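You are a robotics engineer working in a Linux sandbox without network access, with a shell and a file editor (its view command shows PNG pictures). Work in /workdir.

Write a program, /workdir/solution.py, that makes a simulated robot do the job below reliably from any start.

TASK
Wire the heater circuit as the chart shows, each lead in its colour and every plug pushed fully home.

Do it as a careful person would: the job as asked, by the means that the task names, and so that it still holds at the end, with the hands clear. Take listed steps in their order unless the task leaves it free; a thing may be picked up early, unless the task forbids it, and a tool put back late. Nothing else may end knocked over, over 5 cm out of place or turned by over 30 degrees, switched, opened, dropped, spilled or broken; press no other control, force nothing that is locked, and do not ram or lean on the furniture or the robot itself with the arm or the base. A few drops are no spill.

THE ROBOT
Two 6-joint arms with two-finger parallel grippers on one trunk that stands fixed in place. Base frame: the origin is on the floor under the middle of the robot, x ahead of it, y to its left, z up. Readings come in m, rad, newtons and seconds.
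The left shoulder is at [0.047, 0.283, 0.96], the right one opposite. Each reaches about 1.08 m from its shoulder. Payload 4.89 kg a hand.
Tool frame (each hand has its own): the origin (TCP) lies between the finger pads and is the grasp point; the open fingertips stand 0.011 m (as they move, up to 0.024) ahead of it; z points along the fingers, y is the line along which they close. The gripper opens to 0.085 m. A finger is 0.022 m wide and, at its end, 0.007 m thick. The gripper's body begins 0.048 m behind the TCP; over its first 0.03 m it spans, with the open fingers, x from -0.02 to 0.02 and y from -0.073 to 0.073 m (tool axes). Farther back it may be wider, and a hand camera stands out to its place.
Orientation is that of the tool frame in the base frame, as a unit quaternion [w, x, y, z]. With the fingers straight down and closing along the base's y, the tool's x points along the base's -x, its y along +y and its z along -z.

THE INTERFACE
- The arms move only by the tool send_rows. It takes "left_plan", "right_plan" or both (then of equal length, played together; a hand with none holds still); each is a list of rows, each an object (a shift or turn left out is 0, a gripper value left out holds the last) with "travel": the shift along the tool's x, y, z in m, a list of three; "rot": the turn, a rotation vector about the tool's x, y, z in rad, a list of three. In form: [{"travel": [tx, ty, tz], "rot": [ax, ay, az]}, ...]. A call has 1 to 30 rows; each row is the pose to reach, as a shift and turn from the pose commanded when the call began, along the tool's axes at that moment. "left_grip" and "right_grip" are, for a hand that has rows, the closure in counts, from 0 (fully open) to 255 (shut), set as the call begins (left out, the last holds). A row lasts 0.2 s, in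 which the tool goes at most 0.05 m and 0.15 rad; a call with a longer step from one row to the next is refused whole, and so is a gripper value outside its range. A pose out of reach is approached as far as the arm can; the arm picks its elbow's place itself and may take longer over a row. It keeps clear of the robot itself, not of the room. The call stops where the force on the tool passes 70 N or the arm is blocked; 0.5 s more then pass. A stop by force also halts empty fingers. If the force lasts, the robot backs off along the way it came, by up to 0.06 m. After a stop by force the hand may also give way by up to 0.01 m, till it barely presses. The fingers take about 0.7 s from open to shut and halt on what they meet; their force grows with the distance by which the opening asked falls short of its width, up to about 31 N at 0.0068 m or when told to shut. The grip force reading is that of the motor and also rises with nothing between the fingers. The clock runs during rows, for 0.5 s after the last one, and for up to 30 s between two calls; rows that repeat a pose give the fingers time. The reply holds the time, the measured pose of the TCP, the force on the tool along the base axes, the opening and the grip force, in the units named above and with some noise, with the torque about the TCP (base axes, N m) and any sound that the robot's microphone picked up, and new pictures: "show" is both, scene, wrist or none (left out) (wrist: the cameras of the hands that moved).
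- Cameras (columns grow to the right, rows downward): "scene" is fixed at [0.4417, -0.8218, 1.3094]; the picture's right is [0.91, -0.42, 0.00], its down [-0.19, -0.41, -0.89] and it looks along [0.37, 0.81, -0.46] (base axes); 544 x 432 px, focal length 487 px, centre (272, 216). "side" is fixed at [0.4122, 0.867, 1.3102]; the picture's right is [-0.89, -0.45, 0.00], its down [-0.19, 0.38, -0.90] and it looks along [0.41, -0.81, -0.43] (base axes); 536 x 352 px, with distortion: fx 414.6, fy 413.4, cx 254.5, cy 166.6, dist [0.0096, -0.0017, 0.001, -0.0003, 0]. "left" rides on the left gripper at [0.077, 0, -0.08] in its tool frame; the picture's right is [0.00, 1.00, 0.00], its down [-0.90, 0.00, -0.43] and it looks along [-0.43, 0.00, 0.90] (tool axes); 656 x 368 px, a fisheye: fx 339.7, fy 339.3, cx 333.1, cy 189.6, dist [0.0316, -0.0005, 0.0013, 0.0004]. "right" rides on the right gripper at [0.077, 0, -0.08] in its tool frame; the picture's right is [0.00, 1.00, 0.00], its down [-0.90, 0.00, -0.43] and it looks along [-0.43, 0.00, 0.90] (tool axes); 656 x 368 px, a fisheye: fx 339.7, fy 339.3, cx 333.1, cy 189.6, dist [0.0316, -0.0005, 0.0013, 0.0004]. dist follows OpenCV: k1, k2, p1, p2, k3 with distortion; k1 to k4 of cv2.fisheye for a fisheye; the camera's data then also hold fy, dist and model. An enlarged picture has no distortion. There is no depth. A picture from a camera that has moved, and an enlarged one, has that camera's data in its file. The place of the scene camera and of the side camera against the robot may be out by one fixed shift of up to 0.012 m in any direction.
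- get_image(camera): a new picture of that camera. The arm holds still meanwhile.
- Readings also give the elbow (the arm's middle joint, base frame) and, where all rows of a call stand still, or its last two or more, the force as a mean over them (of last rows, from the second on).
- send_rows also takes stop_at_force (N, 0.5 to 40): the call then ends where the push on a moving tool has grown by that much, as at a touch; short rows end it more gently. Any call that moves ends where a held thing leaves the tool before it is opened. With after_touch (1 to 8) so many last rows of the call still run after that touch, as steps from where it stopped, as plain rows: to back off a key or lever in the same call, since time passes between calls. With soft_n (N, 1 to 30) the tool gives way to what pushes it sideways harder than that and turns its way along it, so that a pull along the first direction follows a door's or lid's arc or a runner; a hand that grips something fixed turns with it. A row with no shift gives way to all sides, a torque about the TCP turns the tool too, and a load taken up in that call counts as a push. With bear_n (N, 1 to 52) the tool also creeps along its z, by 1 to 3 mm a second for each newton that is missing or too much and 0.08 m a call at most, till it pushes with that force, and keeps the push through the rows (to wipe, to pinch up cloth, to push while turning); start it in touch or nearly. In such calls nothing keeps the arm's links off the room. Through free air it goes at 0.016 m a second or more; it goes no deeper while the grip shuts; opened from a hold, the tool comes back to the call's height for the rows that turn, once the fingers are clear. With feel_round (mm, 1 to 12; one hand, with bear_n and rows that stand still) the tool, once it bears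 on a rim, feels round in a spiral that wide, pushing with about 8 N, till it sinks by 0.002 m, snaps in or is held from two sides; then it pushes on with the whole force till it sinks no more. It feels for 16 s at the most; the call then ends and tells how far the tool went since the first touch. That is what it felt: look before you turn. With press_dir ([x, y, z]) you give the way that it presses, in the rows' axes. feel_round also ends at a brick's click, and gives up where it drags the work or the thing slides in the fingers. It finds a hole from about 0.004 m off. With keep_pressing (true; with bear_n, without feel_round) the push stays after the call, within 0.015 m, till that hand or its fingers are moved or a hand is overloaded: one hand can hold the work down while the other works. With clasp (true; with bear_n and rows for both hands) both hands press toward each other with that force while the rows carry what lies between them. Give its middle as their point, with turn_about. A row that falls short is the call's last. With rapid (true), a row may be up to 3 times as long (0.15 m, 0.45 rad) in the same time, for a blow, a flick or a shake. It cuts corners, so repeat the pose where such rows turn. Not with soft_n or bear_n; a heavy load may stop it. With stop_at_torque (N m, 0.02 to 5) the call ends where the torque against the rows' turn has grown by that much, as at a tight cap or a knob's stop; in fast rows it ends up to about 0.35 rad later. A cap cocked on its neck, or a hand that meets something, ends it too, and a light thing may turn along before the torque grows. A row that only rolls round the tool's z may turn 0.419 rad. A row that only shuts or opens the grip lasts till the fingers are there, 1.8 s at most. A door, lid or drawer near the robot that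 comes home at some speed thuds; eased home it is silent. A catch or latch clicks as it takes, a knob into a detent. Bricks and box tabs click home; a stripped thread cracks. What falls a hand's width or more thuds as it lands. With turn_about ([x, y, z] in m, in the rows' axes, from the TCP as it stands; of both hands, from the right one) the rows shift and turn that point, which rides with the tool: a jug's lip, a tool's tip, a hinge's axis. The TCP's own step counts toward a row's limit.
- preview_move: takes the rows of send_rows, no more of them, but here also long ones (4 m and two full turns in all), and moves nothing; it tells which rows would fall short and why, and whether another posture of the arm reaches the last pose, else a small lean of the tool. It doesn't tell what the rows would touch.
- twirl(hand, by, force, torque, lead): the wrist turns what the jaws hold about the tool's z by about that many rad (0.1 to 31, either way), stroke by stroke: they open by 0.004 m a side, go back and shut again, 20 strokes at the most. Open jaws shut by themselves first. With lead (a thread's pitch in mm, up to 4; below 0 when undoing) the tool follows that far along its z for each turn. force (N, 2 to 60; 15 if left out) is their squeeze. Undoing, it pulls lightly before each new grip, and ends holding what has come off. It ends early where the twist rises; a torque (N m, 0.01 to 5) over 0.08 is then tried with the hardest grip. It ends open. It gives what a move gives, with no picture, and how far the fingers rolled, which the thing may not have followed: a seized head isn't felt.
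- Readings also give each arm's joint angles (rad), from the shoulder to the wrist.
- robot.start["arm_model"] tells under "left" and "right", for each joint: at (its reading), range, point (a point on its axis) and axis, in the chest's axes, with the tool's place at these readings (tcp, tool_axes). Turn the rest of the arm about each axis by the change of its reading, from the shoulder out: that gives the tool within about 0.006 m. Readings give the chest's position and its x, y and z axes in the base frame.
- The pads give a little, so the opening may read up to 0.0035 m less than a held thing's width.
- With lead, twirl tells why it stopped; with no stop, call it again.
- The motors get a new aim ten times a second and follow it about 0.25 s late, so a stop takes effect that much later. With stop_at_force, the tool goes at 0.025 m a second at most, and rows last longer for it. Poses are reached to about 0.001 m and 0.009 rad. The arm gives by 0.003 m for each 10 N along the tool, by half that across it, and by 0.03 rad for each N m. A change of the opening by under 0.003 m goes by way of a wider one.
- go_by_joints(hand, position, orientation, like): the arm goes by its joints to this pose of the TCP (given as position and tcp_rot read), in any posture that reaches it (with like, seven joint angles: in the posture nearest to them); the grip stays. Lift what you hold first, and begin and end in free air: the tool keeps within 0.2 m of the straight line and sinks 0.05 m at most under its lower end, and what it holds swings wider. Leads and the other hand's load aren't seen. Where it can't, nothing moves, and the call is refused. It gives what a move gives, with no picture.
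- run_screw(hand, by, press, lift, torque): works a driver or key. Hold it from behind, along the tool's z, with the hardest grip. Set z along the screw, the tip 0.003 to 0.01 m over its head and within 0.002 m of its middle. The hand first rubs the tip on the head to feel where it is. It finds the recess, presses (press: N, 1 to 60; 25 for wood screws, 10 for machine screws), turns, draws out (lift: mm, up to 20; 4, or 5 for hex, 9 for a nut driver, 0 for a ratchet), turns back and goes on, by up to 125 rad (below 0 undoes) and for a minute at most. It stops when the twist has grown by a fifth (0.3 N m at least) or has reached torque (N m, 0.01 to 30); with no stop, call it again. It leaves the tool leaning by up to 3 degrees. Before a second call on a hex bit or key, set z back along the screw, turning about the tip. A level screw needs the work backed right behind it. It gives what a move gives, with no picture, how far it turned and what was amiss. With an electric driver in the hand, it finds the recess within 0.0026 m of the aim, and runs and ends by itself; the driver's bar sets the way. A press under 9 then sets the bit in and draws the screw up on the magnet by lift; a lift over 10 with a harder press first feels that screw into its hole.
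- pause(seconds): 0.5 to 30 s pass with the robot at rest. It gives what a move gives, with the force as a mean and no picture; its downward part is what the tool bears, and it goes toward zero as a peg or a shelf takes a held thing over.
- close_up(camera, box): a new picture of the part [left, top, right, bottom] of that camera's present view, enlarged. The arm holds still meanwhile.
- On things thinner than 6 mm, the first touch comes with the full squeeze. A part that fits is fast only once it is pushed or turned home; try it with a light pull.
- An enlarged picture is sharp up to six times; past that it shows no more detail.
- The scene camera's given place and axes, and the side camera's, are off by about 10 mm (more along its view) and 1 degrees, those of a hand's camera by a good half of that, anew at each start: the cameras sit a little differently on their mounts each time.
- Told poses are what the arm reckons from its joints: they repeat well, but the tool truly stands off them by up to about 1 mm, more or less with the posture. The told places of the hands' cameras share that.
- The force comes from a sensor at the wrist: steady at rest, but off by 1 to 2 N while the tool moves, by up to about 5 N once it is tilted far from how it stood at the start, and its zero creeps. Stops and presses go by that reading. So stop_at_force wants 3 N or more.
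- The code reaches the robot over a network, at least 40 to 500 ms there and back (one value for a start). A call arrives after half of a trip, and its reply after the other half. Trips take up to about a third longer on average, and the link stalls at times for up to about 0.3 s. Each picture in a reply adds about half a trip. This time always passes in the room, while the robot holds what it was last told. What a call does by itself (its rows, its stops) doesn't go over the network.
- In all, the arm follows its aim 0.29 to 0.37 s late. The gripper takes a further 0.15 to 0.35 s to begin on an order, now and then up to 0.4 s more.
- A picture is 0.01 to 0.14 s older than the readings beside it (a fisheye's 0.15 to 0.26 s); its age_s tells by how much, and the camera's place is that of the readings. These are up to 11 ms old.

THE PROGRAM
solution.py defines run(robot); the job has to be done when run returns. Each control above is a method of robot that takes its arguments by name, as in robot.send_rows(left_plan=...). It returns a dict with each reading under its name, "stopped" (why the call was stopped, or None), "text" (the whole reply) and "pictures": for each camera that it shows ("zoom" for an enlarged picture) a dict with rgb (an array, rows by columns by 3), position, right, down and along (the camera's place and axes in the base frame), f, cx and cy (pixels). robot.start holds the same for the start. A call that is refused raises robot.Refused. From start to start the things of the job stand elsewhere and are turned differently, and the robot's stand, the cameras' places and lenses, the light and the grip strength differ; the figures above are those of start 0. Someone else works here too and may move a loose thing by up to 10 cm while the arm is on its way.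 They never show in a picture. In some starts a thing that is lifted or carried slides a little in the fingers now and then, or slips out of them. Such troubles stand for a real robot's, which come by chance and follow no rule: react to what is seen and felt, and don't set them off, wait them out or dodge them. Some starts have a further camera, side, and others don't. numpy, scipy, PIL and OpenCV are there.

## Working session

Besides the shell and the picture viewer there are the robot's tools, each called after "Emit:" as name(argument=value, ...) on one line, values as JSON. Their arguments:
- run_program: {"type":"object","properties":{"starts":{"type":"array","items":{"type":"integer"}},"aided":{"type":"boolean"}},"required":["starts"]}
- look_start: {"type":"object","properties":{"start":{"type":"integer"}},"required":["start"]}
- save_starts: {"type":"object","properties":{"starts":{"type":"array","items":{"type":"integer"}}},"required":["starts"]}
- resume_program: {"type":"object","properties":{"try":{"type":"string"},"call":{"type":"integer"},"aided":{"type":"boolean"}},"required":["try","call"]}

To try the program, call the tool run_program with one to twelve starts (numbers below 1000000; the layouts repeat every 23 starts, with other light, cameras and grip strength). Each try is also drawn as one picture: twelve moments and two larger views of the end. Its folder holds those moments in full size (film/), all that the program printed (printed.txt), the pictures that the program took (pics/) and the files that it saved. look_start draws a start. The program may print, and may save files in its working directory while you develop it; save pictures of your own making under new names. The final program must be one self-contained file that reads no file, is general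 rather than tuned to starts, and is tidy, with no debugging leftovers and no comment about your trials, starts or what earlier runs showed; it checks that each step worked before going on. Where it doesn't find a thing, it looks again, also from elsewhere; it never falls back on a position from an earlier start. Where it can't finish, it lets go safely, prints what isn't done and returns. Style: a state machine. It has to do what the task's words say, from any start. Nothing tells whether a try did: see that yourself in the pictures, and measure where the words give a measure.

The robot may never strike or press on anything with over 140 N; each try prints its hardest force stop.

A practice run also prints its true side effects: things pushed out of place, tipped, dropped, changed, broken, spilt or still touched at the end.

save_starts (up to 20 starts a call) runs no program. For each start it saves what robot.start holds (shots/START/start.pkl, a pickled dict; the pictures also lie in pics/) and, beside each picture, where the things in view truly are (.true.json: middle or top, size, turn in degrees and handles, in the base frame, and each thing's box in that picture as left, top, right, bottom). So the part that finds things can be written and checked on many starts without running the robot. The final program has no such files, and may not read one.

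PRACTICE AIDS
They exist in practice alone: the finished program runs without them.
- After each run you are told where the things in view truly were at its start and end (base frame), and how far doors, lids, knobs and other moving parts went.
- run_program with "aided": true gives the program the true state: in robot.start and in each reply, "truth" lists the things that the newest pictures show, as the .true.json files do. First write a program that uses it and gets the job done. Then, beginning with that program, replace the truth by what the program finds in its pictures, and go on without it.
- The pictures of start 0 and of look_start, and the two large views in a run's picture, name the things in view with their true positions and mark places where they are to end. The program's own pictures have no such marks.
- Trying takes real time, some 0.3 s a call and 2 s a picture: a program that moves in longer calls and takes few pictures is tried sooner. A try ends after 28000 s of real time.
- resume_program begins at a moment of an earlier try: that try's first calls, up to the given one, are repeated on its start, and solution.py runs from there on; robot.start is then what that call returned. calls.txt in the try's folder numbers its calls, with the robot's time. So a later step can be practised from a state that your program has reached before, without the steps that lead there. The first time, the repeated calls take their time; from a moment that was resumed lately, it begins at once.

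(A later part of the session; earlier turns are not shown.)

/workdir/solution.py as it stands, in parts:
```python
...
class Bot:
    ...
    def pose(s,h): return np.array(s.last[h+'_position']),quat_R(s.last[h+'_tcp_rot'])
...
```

```bash
cd /workdir; mkdir -p src; cat > src/00_head.py <<'E'
"""Wires the heater circuit: five leads, ten plugs, one plug at a time.

The hand cameras find the sockets, which also serve to calibrate them. Before
each plug the bench is surveyed anew; the plug is taken by its barrel, measured
in the fingers, pushed home, tried with a light pull and checked by eye.
Units are metres, radians, newtons and seconds, in the robot's base frame.
"""
import itertools
import math
from dataclasses import dataclass

import cv2
import numpy as np
from scipy import ndimage, optimize
from scipy.spatial.transform import Rotation

HANDS = ("left", "right")
SIDE = {"left": 1.0, "right": -1.0}
COLOURS = ("red", "black", "yellow", "blue")
UP = np.array([0.0, 0.0, 1.0])

# The sockets from the robot's left to its right, with the colours of their discs.
SOCKETS = (("supply -", "black"), ("supply +", "red"),
           ("ammeter +", "red"), ("ammeter -", "black"),
           ("heater +", "red"), ("heater -", "black"),
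           ("heater V+", "yellow"), ("heater V-", "blue"),
           ("voltmeter +", "red"), ("voltmeter -", "black"))
# The chart: each lead's colour and the two sockets that it joins.
CHART = (("black", 0, 5), ("red", 1, 2), ("red", 3, 4), ("yellow", 6, 8), ("blue", 7, 9))
# Each instrument: its outer sockets, how far its case reaches past them, its height.
CASES = ((0, 1, 0.108, 0.024, 0.122), (2, 3, 0.033, 0.033, 0.137),
         (4, 7, 0.033, 0.033, 0.082), (8, 9, 0.033, 0.033, 0.137))
DISC_RADIUS = 0.0105
SOCKET_HEIGHT = 0.045

# A plug along its axis, measured from its middle.
PIN_TIP, BARREL_FRONT, BARREL_BACK, SLEEVE_END = 0.028, 0.012, -0.017, -0.028
PIN_RADIUS, BARREL_RADIUS, CABLE_RADIUS = 0.002, 0.0055, 0.002


class GiveUp(Exception):
    """The job cannot be carried on."""


E
cat > src/10_geometry.py <<'E'
# ---------------------------------------------------------------- geometry

def unit(v):
    v = np.asarray(v, float)
    return v / np.linalg.norm(v, axis=-1, keepdims=True)


def turn(vector):
    return Rotation.from_rotvec(vector).as_matrix()


def heading(yaw, pitch=0.0):
    return np.array([math.cos(yaw) * math.cos(pitch), math.sin(yaw) * math.cos(pitch),
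                     math.sin(pitch)])


def wrap(angle):
    return (angle + math.pi) % math.tau - math.pi


def hand_axes(yaw, lean):
    """Fingers down and closing across the heading yaw, their tips leaning that way."""
    return turn(yaw * UP) @ turn([0, -lean, 0]) @ np.diag([-1.0, 1.0, -1.0])


def nearest_to_rays(origins, directions):
    across = np.eye(3) - directions[:, :, None] * directions[:, None, :]
    return np.linalg.lstsq(across.sum(0), np.einsum("nij,nj->i", across, origins), rcond=None)[0]


class View:
    """A picture with its camera. The columns of axes are right, down and along."""

    def __init__(self, picture):
        self.rgb = np.asarray(picture["rgb"])
        self.told_origin = np.array(picture["position"], float)
        self.told_axes = Rotation.from_matrix(
            np.array([picture[k] for k in ("right", "down", "along")], float).T).as_matrix()
        self.origin, self.axes = self.told_origin, self.told_axes
        self.focal = np.array([picture["f"], picture.get("fy", picture["f"])], float)
        self.centre = np.array([picture["cx"], picture["cy"]], float) - 0.5
        self.fisheye = np.array(picture["dist"], float) if picture.get("model") == "fisheye" else None
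        self.size = np.array(self.rgb.shape[1::-1])

    def correct(self, error):
        """Applies a mounting error: a shift and a turn in the camera's own axes."""
        self.origin = self.told_origin + self.told_axes @ error[:3]
        self.axes = self.told_axes @ turn(error[3:])
        return self

    def stretch(self, angle):
        k, a = self.fisheye, angle * angle
        return 1 + a * (k[0] + a * (k[1] + a * (k[2] + a * k[3])))

    def project(self, points):
        q = (np.asarray(points) - self.origin) @ self.axes
        if self.fisheye is None:
            scale = 1 / np.maximum(q[..., 2], 1e-4)
        else:
            radius = np.hypot(q[..., 0], q[..., 1]) + 1e-9
            angle = np.arctan2(radius, q[..., 2])
            scale = angle * self.stretch(angle) / radius
        return q[..., :2] * scale[..., None] * self.focal + self.centre

    def rays(self, pixels):
        xy = (np.asarray(pixels, float) - self.centre) / self.focal
        along = np.ones(xy.shape[:-1])
        if self.fisheye is not None:
            radius = np.linalg.norm(xy, axis=-1) + 1e-9
            angle = radius
            for _ in range(8):
                angle = radius / self.stretch(angle)
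            xy, along = xy * (np.sin(angle) / radius)[..., None], np.cos(angle)
        return unit(np.concatenate([xy, along[..., None]], -1)) @ self.axes.T

    def shows(self, pixels, margin=1):
        return np.all((pixels >= margin) & (pixels <= self.size - 1 - margin), axis=-1)


def sample(image, pixels):
    """Bilinear values of an image at an array of (column, row) places."""
    flat = np.asarray(pixels, np.float32).reshape(-1, 2)
    count = len(flat)
    flat = np.concatenate([flat, np.zeros((-count % 1024, 2), np.float32)]).reshape(-1, 1024, 2)
    values = cv2.remap(image, flat, None, cv2.INTER_LINEAR, borderMode=cv2.BORDER_REPLICATE)
    return values.reshape(-1, *image.shape[2:])[:count].reshape(pixels.shape[:-1] + image.shape[2:])


E
cat > src/20_sockets.py <<'E'
# ---------------------------------------------------------------- sockets

@dataclass
class Disc:
    """A socket's disc as one picture shows it; distance comes from its size."""
    view: View
    colour: str
    pixel: np.ndarray
    distance: float

    @property
    def ray(self):
        return self.view.rays(self.pixel)


def disc_colour(rgb, white):
    r, g, b = rgb / white
    if max(r, g, b) < 0.55 and max(r, g, b) - min(r, g, b) < 0.13:
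        return "black"
    if r > 1.6 * max(g, b):
        return "red"
    if b > 1.6 * r and b > 1.2 * g:
        return "blue"
    if min(r, g) > 1.45 * b and g < 1.15 * r:
        return "yellow"
    return None


def circle_on_panel(view, pixels, normal):
    """Fits a circle to an outline that lies on an upright panel at unit distance.

    Returns the way to its centre, its radius and each point's distance from the centre.
    """
    side = np.cross(UP, normal)
    rays = view.rays(pixels)
    rays = rays / np.maximum(rays @ normal, 1e-3)[:, None]
    xy = np.stack([rays @ side, rays[:, 2]], 1)
    keep = np.ones(len(xy), bool)
    for _ in range(3):
        centre = np.linalg.lstsq(np.c_[2 * xy, np.ones(len(xy))][keep], (xy[keep] ** 2).sum(1),
                                 rcond=None)[0][:2]
        radii = np.linalg.norm(xy - centre, axis=1)
        radius = np.median(radii)
        keep = np.abs(radii - radius) <= 3 * np.median(np.abs(radii - radius))
    return normal + centre[0] * side + centre[1] * UP, radius, radii


def find_discs(view, normal):
    """All round coloured discs on white panels, their rims found to a fraction of a pixel."""
    image = cv2.GaussianBlur(view.rgb.astype(np.float32), (0, 0), 0.7)
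    low = image.min(2)
    width = int(view.focal[0] * 0.18) | 1
    panel = cv2.morphologyEx(low, cv2.MORPH_CLOSE, np.ones((width, width), np.uint8))
    outlines, _ = cv2.findContours((low < 0.62 * panel).astype(np.uint8), cv2.RETR_CCOMP,
                                   cv2.CHAIN_APPROX_NONE)
    discs = []
    for outline in outlines:
        rim = outline[:, 0].astype(float)
        if not 16 < len(rim) < 4 * width or cv2.contourArea(outline, True) >= 0:
            continue
        middle = rim.mean(0)
        spokes = rim - middle
        if not view.shows(middle + 1.3 * spokes).all() or view.rays(middle) @ normal < 0.2:
            continue
        _, radius, radii = circle_on_panel(view, rim, normal)
        white = np.median(sample(image, middle + 1.4 * spokes), 0)
        inside = np.median(sample(image, middle + 0.62 * spokes), 0)
        colour = disc_colour(inside, white)
        if radii.std() > 0.1 * radius or white.min() < 0.7 * white.max() or colour is None:
            continue
        steps = np.linspace(0.7, 1.35, 27)
        share = (sample(low, middle + steps[:, None, None] * spokes) - inside.min()) \
            / (white.min() - inside.min())
        inner = np.clip((0.8 - share) / 0.6, 0, 1).mean(0)
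        rim = middle + (steps[0] + inner * (steps[-1] - steps[0]))[:, None] * spokes
        way, radius, _ = circle_on_panel(view, rim, normal)
        discs.append(Disc(view, colour, view.project(view.origin + way),
                          np.linalg.norm(way) * DISC_RADIUS / radius))
    return discs


def find_row(discs):
    """The rough places of all sockets from discs seen in several pictures, or None."""
    discs = [d for d in discs if d.ray[2] < -0.15]
    if len(discs) < 2 * len(SOCKETS):
        return None
    origins, rays = np.array([d.view.origin for d in discs]), np.array([d.ray for d in discs])
    names = np.array([d.colour for d in discs])
    guesses = origins + rays * np.array([d.distance for d in discs])[:, None]

    def at_height(z):
        spots = origins + rays * ((z - origins[:, 2]) / rays[:, 2])[:, None]
        gaps = np.linalg.norm(spots[:, None] - spots, axis=2)
        return spots, np.where(names[:, None] == names, gaps, np.inf)

    heights = np.median(guesses[:, 2]) + np.arange(-0.04, 0.06, 0.002)
    spots, gaps = at_height(max(heights, key=lambda z: np.exp(-(at_height(z)[1] / 0.012) ** 2).sum()))
    free = np.linalg.norm(spots - guesses, axis=1) < 0.3 * np.linalg.norm(spots - origins, axis=1)
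    groups = []
    while free.any():
        near = (gaps < 0.025) & free & free[:, None]
        members = near[near.sum(1).argmax()]
        groups.append((np.median(spots[members], 0), names[members][0], members.sum()))
        free &= ~members
    best = []
    for (a, _, _), (b, _, _) in itertools.combinations(groups, 2):
        if abs(a[1] - b[1]) > 0.2:
            normal = unit(np.cross(a - b, UP))
            line = [g for g in groups if abs((g[0] - a) @ normal) < 0.018]
            best = max(best, line, key=lambda found: sum(g[2] for g in found))
    best = sorted(sorted(best, key=lambda g: -g[2])[:len(SOCKETS)], key=lambda g: -g[0][1])
    if [g[1] for g in best] != [colour for _, colour in SOCKETS]:
        return None
    return np.array([g[0] for g in best])


def name_discs(discs, places, reach):
    """Pairs each disc with the socket of its colour that its ray passes within reach."""
    named = []
    for disc in discs:
        ways = places - disc.view.origin
        misses = np.linalg.norm(np.cross(ways, disc.ray), axis=1)
        misses[[colour != disc.colour for _, colour in SOCKETS]] = np.inf
        k = int(misses.argmin())
        if misses[k] < reach and abs(disc.distance / np.linalg.norm(ways[k]) - 1) < 0.25:
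            named.append((k, disc))
    return named


def calibrate(named, places):
    """Solves for one camera's mounting error and the sockets' places as that hand sees them.

    Returns the error, the places and the typical miss of a ray.
    """
    index = np.array([k for k, _ in named])
    origins = np.array([d.view.told_origin for _, d in named])
    axes = np.array([d.view.told_axes for _, d in named])
    local = np.array([d.ray @ d.view.axes for _, d in named])
    weights = np.array([0.2 / d.distance for _, d in named])[:, None] ** 2

    def misses(x):
        ways = (places + x[6:].reshape(-1, 3))[index] - origins - axes @ x[:3]
        return np.cross(ways, np.einsum("nij,nj->ni", axes, local @ turn(x[3:6]).T)) * weights

    def residuals(x):
        return np.r_[misses(x).ravel() / 0.0004, x[:3] / 0.02, x[3:6] / 0.05, x[6:] / 0.05]

    x = optimize.least_squares(residuals, np.zeros(6 + places.size), loss="soft_l1",
                               x_scale=0.001).x
    return x[:6], places + x[6:].reshape(-1, 3), np.median(np.linalg.norm(misses(x), axis=1))


class Row:
    """The instruments: sockets, the way into them, the cases and the bench under them."""

    def __init__(self, places):
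        self.places = places
        self.middle = places.mean(0)
        along = np.linalg.svd((places - self.middle)[:, :2])[2][0]
        self.left = np.r_[along * np.sign(along[1]), 0.0]
        self.inward = np.cross(self.left, UP)
        self.yaw = math.atan2(self.inward[1], self.inward[0])
        self.bench = self.middle[2] - SOCKET_HEIGHT
        self.frame = np.array([self.inward, self.left, UP]).T
        local = self.local(places)
        self.boxes = [(np.array([local[a:b + 1, 0].mean(), local[b, 1] - right, -0.1]),
                       np.array([0.15, local[a, 1] + left, height - SOCKET_HEIGHT]))
                      for a, b, left, right, height in CASES]

    def local(self, points):
        return (points - self.middle) @ self.frame

    def clearance(self, points):
        """Each point's distance from the nearest case, below zero inside one."""
        q = self.local(points)
        least = np.full(q.shape[:-1], np.inf)
        for low, high in self.boxes:
            out = np.maximum(low - q, q - high)
            least = np.minimum(least, np.linalg.norm(np.maximum(out, 0), axis=-1)
                               + np.minimum(out.max(-1), 0))
        return least


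E
cat > src/50_arms.py <<'E'
# ---------------------------------------------------------------- arms

class Hand:
    """One arm with its gripper and camera. Poses are (place, axes) of the tool."""

    def __init__(self, robot, name):
        self.robot, self.name = robot, name
        self.read(robot.start)
        self.aim = self.pose
        self.camera_error = np.zeros(6)
        self.mounts = []
        self.note_mount(View(robot.start["pictures"][name]))

    def read(self, reply):
        w, x, y, z = reply[self.name + "_tcp_rot"]
        self.pose = (np.array(reply[self.name + "_position"], float),
                     Rotation.from_quat([x, y, z, w]).as_matrix())
        self.force = np.array(reply.get(self.name + "_mean force", reply[self.name + "_force"]), float)
        self.opening = reply[self.name + "_opening"]
        self.stopped = reply["stopped"]

    def note_mount(self, view):
        place, axes = self.pose
        self.mounts.append(((view.told_origin - place) @ axes, axes.T @ view.told_axes))

    @property
    def mount(self):
        """The camera's true place and axes in the tool frame."""
        axes = Rotation.from_matrix([m[1] for m in self.mounts]).mean().as_matrix()
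        place = np.mean([m[0] for m in self.mounts], 0)
        return place + axes @ self.camera_error[:3], axes @ turn(self.camera_error[3:])

    def rows(self, path, step=0.04, swing=0.11):
        """The poses, a row apart, that lead from the present aim through a path."""
        poses, (place, axes) = [], self.aim
        for goal, goal_axes in path:
            rotation = Rotation.from_matrix(axes.T @ goal_axes).as_rotvec()
            count = max(1, math.ceil(max(np.linalg.norm(goal - place) / step,
                                         np.linalg.norm(rotation) / swing)))
            poses += [(place + (goal - place) * k / count, axes @ turn(rotation * k / count))
                      for k in range(1, count + 1)]
            place, axes = np.array(goal, float), goal_axes
        return poses

    def plan(self, poses):
        place, axes = self.aim
        return [{"travel": ((p - place) @ axes).tolist(),
                 "rot": Rotation.from_matrix(axes.T @ a).as_rotvec().tolist()} for p, a in poses]

    def go(self, *path, opening=None, step=0.04, rest=2, **options):
        """Follows a path of poses; True if nothing stopped it."""
        return play({self: self.rows(path, step)}, opening, rest, **options)

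    def look(self):
        reply = self.robot.get_image(camera=self.name)
        self.read(reply)
        view = View(reply["pictures"][self.name])
        self.note_mount(view)
        return view.correct(self.camera_error)

    def pose_to_see(self, point, way, distance, roll=0.0):
        """The pose that puts the camera at a distance from a point, looking at it this way."""
        place, axes = self.mount
        right = unit(np.cross(UP, way))
        camera = np.array([right, np.cross(way, right), way]).T @ turn([0, 0, roll]) @ turn([-0.1, 0, 0])
        tool = camera @ axes.T
        return point - distance * way - tool @ place, tool


def play(moves, opening=None, rest=2, **options):
    """Plays rows of poses on one hand or both; True if nothing stopped them."""
    count = max(len(poses) for poses in moves.values()) + rest
    robot = next(iter(moves)).robot
    for first in range(0, count, 30):
        call, ends = dict(options), {}
        for hand, poses in moves.items():
            part = (poses + poses[-1:] * count)[first:min(first + 30, count)]
            call[hand.name + "_plan"], ends[hand] = hand.plan(part), part[-1]
            if opening is not None:
                call[hand.name + "_grip"] = round(255 * (1 - min(opening / 0.085, 1)))
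        reply = robot.send_rows(**call)
        for hand in moves:
            hand.read(reply)
            hand.aim = hand.pose if reply["stopped"] else ends[hand]
        if reply["stopped"]:
            return False
    return True


E
cat > dev/e5.py <<'E'
import pickle
def run(robot):
    H={h:Hand(robot,h) for h in HANDS}
    log={'survey':[],'cal':[],'fingers':[]}
    def strip(v): return dict(v.__dict__)
    V={'in':(0.62,0.11,1.015,0.17),'mid':(0.757,0.26,1.02,0.0),'out':(0.62,0.42,1.015,0.17)}
    def P(k,h): x,y,z,l=V[k]; return (np.array([x,SIDE[h]*y,z]),hand_axes(0,l))
    views={h:[] for h in HANDS}
    for a,c in (('in','out'),('mid','mid'),('out','in')):
        play({H['left']:H['left'].rows([P(a,'left')]),H['right']:H['right'].rows([P(c,'right')])},0.085)
        for h in HANDS:
            v=H[h].look(); views[h].append(v); log['survey'].append((h,strip(v),H[h].pose))
    discs={h:[d for v in views[h] for d in find_discs(v,heading(0))] for h in HANDS}
    places=find_row(discs['left']+discs['right'])
    print('row',None if places is None else np.round(places*1000).astype(int).tolist()[::3])
    if places is not None:
        row=Row(places)
        for h,k in (('right',6),('left',2)):
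            hand=H[h]; D=[]
            for az,el,roll,dist in ((0,.8,0,.24),(-.45,.6,.5,.22),(-.45,.9,-.5,.24),(0,.45,0,.2),(.45,.9,.5,.24),(.45,.6,-.5,.22),(0,.7,0,.17)):
                ok=hand.go(hand.pose_to_see(places[k],heading(row.yaw+az,-el),dist,roll))
                if not ok or np.linalg.norm(hand.pose[0]-hand.aim[0])>0.003: print('stop',hand.stopped,hand.pose[0]-hand.aim[0])
                v=hand.look(); log['cal'].append((h,strip(v),hand.pose)); D+=find_discs(v,row.inward)
            rep=robot.close_up(camera=h,box=[180,60,480,360]); log['fingers'].append((h,strip(View(rep['pictures']['zoom'])),hand.pose,strip(v)))
            named=name_discs(D+discs[h],places,0.025)
            err,pl,miss=calibrate(named,places)
            print(h,len(named),np.round(err*1000,1),round(miss*1000,2),np.round(pl[k]*1000,1))
            hand.go(P('out',h))
    pickle.dump(log,open('log.pkl','wb'))
E
cat src/00_head.py src/10_geometry.py src/20_sockets.py src/50_arms.py dev/e5.py > solution.py; python3 -c "import solution"
```

```text
(no output)
```

Emit:
run_program(starts=[11,17])

```text
start 11: the program crashed; ended at 3 s after 2 calls; force stops 0; side effects: none; picture: runs/007_start11/film.png
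truly, at the start (base frame, m): red lead middle [0.821, 0.474, 0.743]; red plug middle [0.923, 0.485, 0.746], turned -116.0 degrees; red plug middle [0.875, 0.386, 0.746], turned -116.0 degrees; red lead middle [0.606, 0.293, 0.742]; red plug middle [0.709, 0.293, 0.746], turned -122.0 degrees; red plug middle [0.65, 0.2, 0.746], turned -122.0 degrees; black lead middle [0.665, -0.022, 0.742]; black plug middle [0.799, 0.05, 0.746], turned -109.0 degrees; black plug middle [0.721, -0.164, 0.746], turned -111.0 degrees; yellow lead middle [0.766, -0.313, 0.743]; yellow plug middle [0.869, -0.302, 0.746], turned -116.0 degrees; yellow plug middle [0.82, -0.401, 0.746], turned -116.0 degrees; blue lead middle [0.696, -0.03, 0.743]; blue plug middle [0.797, -0.03, 0.746], turned -122.0 degrees; blue plug middle [0.747, -0.116, 0.746], turned -116.0 degrees
truly, at the end (base frame, m): red lead middle [0.821, 0.474, 0.743]; red plug middle [0.923, 0.485, 0.746], turned -116.0 degrees; red plug middle [0.875, 0.386, 0.746], turned -116.0 degrees; red lead middle [0.606, 0.293, 0.742]; red plug middle [0.709, 0.293, 0.746], turned -122.0 degrees; red plug middle [0.65, 0.2, 0.746], turned -122.0 degrees; black lead middle [0.665, -0.022, 0.742]; black plug middle [0.799, 0.05, 0.746], turned -109.0 degrees; black plug middle [0.721, -0.164, 0.746], turned -111.0 degrees; yellow lead middle [0.766, -0.313, 0.743]; yellow plug middle [0.869, -0.302, 0.746], turned -116.0 degrees; yellow plug middle [0.82, -0.401, 0.746], turned -116.0 degrees; blue lead middle [0.696, -0.03, 0.743]; blue plug middle [0.797, -0.03, 0.746], turned -122.0 degrees; blue plug middle [0.747, -0.116, 0.746], turned -116.0 degrees
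Traceback (most recent call last):
  File "solution.py", line 416, in run
    v=H[h].look(); views[h].append(v); log['survey'].append((h,strip(v),H[h].pose))
  File "solution.py", line 371, in look
    self.read(reply)
    ~~~~~~~~~^^^^^^^
  File "solution.py", line 330, in read
    w, x, y, z = reply[self.name + "_tcp_rot"]
                 ~~~~~^^^^^^^^^^^^^^^^^^^^^^^^
KeyError: 'left_tcp_rot'

start 17: the program crashed; ended at 2 s after 2 calls; force stops 0; side effects: none; picture: runs/007_start17/film.png
truly, at the start (base frame, m): red lead middle [0.647, 0.323, 0.742]; red plug middle [0.747, 0.344, 0.746], turned -110.0 degrees; red plug middle [0.709, 0.241, 0.746], turned -110.0 degrees; red lead middle [0.772, 0.186, 0.743]; red plug middle [0.856, 0.245, 0.746], turned -87.0 degrees; red plug middle [0.862, 0.136, 0.746], turned -87.0 degrees; black lead middle [0.745, -0.045, 0.742]; black plug middle [0.835, 0.079, 0.746], turned -85.0 degrees; black plug middle [0.856, -0.15, 0.746], turned -85.0 degrees; yellow lead middle [0.867, -0.458, 0.743]; yellow plug middle [0.964, -0.42, 0.746], turned -101.0 degrees; yellow plug middle [0.943, -0.528, 0.746], turned -101.0 degrees; blue lead middle [0.773, -0.3, 0.743]; blue plug middle [0.862, -0.247, 0.746], turned -91.0 degrees; blue plug middle [0.859, -0.357, 0.746], turned -91.0 degrees
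truly, at the end (base frame, m): red lead middle [0.647, 0.323, 0.742]; red plug middle [0.747, 0.344, 0.746], turned -110.0 degrees; red plug middle [0.709, 0.241, 0.746], turned -110.0 degrees; red lead middle [0.772, 0.186, 0.743]; red plug middle [0.856, 0.245, 0.746], turned -87.0 degrees; red plug middle [0.862, 0.136, 0.746], turned -87.0 degrees; black lead middle [0.745, -0.045, 0.742]; black plug middle [0.835, 0.079, 0.746], turned -85.0 degrees; black plug middle [0.856, -0.15, 0.746], turned -85.0 degrees; yellow lead middle [0.867, -0.458, 0.743]; yellow plug middle [0.964, -0.42, 0.746], turned -101.0 degrees; yellow plug middle [0.943, -0.528, 0.746], turned -101.0 degrees; blue lead middle [0.773, -0.3, 0.743]; blue plug middle [0.862, -0.247, 0.746], turned -91.0 degrees; blue plug middle [0.859, -0.357, 0.746], turned -91.0 degrees
Traceback (most recent call last):
  File "solution.py", line 416, in run
    v=H[h].look(); views[h].append(v); log['survey'].append((h,strip(v),H[h].pose))
  File "solution.py", line 371, in look
    self.read(reply)
    ~~~~~~~~~^^^^^^^
  File "solution.py", line 330, in read
    w, x, y, z = reply[self.name + "_tcp_rot"]
                 ~~~~~^^^^^^^^^^^^^^^^^^^^^^^^
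KeyError: 'left_tcp_rot'
```

```bash
cd /workdir; python3 - <<'E'
p='src/50_arms.py'; s=open(p).read()
s=s.replace('''        reply = self.robot.get_image(camera=self.name)
        self.read(reply)
        view = View(reply["pictures"][self.name])
''','''        view = View(self.robot.get_image(camera=self.name)["pictures"][self.name])
''')
open(p,'w').write(s)
E
cat src/00_head.py src/10_geometry.py src/20_sockets.py src/50_arms.py dev/e5.py > solution.py; python3 -c "import solution"; python3 -m pyflakes --version; python3 -m pylint --version; python3 --version; python3 -c "import matplotlib"; python3 -c "import numba"
```

```text
Python 3.13.15
python3.13: No module named pyflakes
python3.13: No module named pylint
Traceback (most recent call last):
  File "<string>", line 1, in <module>
    import matplotlib
ModuleNotFoundError: No module named 'matplotlib'
Traceback (most recent call last):
  File "<string>", line 1, in <module>
    import numba
ModuleNotFoundError: No module named 'numba'
```

Emit:
run_program(starts=[11,17])

```text
start 11: the program ran to its end; ended at 65 s after 41 calls; force stops 0; side effects: none; picture: runs/008_start11/film.png
truly, at the start (base frame, m): red lead middle [0.821, 0.474, 0.743]; red plug middle [0.923, 0.485, 0.746], turned -116.0 degrees; red plug middle [0.875, 0.386, 0.746], turned -116.0 degrees; red lead middle [0.606, 0.293, 0.742]; red plug middle [0.709, 0.293, 0.746], turned -122.0 degrees; red plug middle [0.65, 0.2, 0.746], turned -122.0 degrees; black lead middle [0.665, -0.022, 0.742]; black plug middle [0.799, 0.05, 0.746], turned -109.0 degrees; black plug middle [0.721, -0.164, 0.746], turned -111.0 degrees; yellow lead middle [0.766, -0.313, 0.743]; yellow plug middle [0.869, -0.302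, 0.746], turned -116.0 degrees; yellow plug middle [0.82, -0.401, 0.746], turned -116.0 degrees; blue lead middle [0.696, -0.03, 0.743]; blue plug middle [0.797, -0.03, 0.746], turned -122.0 degrees; blue plug middle [0.747, -0.116, 0.746], turned -116.0 degrees
truly, at the end (base frame, m): red lead middle [0.821, 0.474, 0.743]; red plug middle [0.923, 0.485, 0.746], turned -116.0 degrees; red plug middle [0.875, 0.386, 0.746], turned -116.0 degrees; red lead middle [0.606, 0.293, 0.742]; red plug middle [0.709, 0.293, 0.746], turned -122.0 degrees; red plug middle [0.65, 0.2, 0.746], turned -122.0 degrees; black lead middle [0.665, -0.022, 0.742]; black plug middle [0.799, 0.05, 0.746], turned -109.0 degrees; black plug middle [0.721, -0.164, 0.746], turned -111.0 degrees; yellow lead middle [0.766, -0.313, 0.743]; yellow plug middle [0.869, -0.302, 0.746], turned -116.0 degrees; yellow plug middle [0.82, -0.401, 0.746], turned -116.0 degrees; blue lead middle [0.696, -0.03, 0.743]; blue plug middle [0.797, -0.03, 0.746], turned -122.0 degrees; blue plug middle [0.747, -0.116, 0.746], turned -116.0 degrees
row [[838, 265, 785], [832, 109, 785], [840, -56, 785], [839, -223, 785]]
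right 70 [ 2.1 -2.3  6.1 -5.7 -6.8 -3. ] 0.05 [838.8 -60.5 784.5]
left 60 [ 1.6  5.1 -1.4 -7.4 -9.6  2.1] 0.07 [840.8 144.1 785.9]

start 17: the program ran to its end; ended at 56 s after 41 calls; force stops 0; side effects: none; picture: runs/008_start17/film.png
truly, at the start (base frame, m): red lead middle [0.647, 0.323, 0.742]; red plug middle [0.747, 0.344, 0.746], turned -110.0 degrees; red plug middle [0.709, 0.241, 0.746], turned -110.0 degrees; red lead middle [0.772, 0.186, 0.743]; red plug middle [0.856, 0.245, 0.746], turned -87.0 degrees; red plug middle [0.862, 0.136, 0.746], turned -87.0 degrees; black lead middle [0.745, -0.045, 0.742]; black plug middle [0.835, 0.079, 0.746], turned -85.0 degrees; black plug middle [0.856, -0.15, 0.746], turned -85.0 degrees; yellow lead middle [0.867, -0.458, 0.743]; yellow plug middle [0.964, -0.42, 0.746], turned -101.0 degrees; yellow plug middle [0.943, -0.528, 0.746], turned -101.0 degrees; blue lead middle [0.773, -0.3, 0.743]; blue plug middle [0.862, -0.247, 0.746], turned -91.0 degrees; blue plug middle [0.859, -0.357, 0.746], turned -91.0 degrees
truly, at the end (base frame, m): red lead middle [0.647, 0.323, 0.742]; red plug middle [0.747, 0.344, 0.746], turned -110.0 degrees; red plug middle [0.709, 0.241, 0.746], turned -110.0 degrees; red lead middle [0.772, 0.186, 0.743]; red plug middle [0.856, 0.245, 0.746], turned -87.0 degrees; red plug middle [0.862, 0.136, 0.746], turned -87.0 degrees; black lead middle [0.745, -0.045, 0.742]; black plug middle [0.835, 0.079, 0.746], turned -85.0 degrees; black plug middle [0.856, -0.15, 0.746], turned -85.0 degrees; yellow lead middle [0.867, -0.458, 0.743]; yellow plug middle [0.964, -0.42, 0.746], turned -101.0 degrees; yellow plug middle [0.943, -0.528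, 0.746], turned -101.0 degrees; blue lead middle [0.773, -0.3, 0.743]; blue plug middle [0.862, -0.247, 0.746], turned -91.0 degrees; blue plug middle [0.859, -0.357, 0.746], turned -91.0 degrees
row [[903, 164, 779], [901, 3, 779], [897, -164, 779], [896, -329, 779]]
right 71 [ -1.4  -3.1  -7.8  -3.4   9.2 -11.5] 0.07 [ 888.8 -160.5  785.1]
left 66 [-7.8 -1.9  3.   5.7 -9.  -1.8] 0.09 [891.3  44.2 785.3]
```

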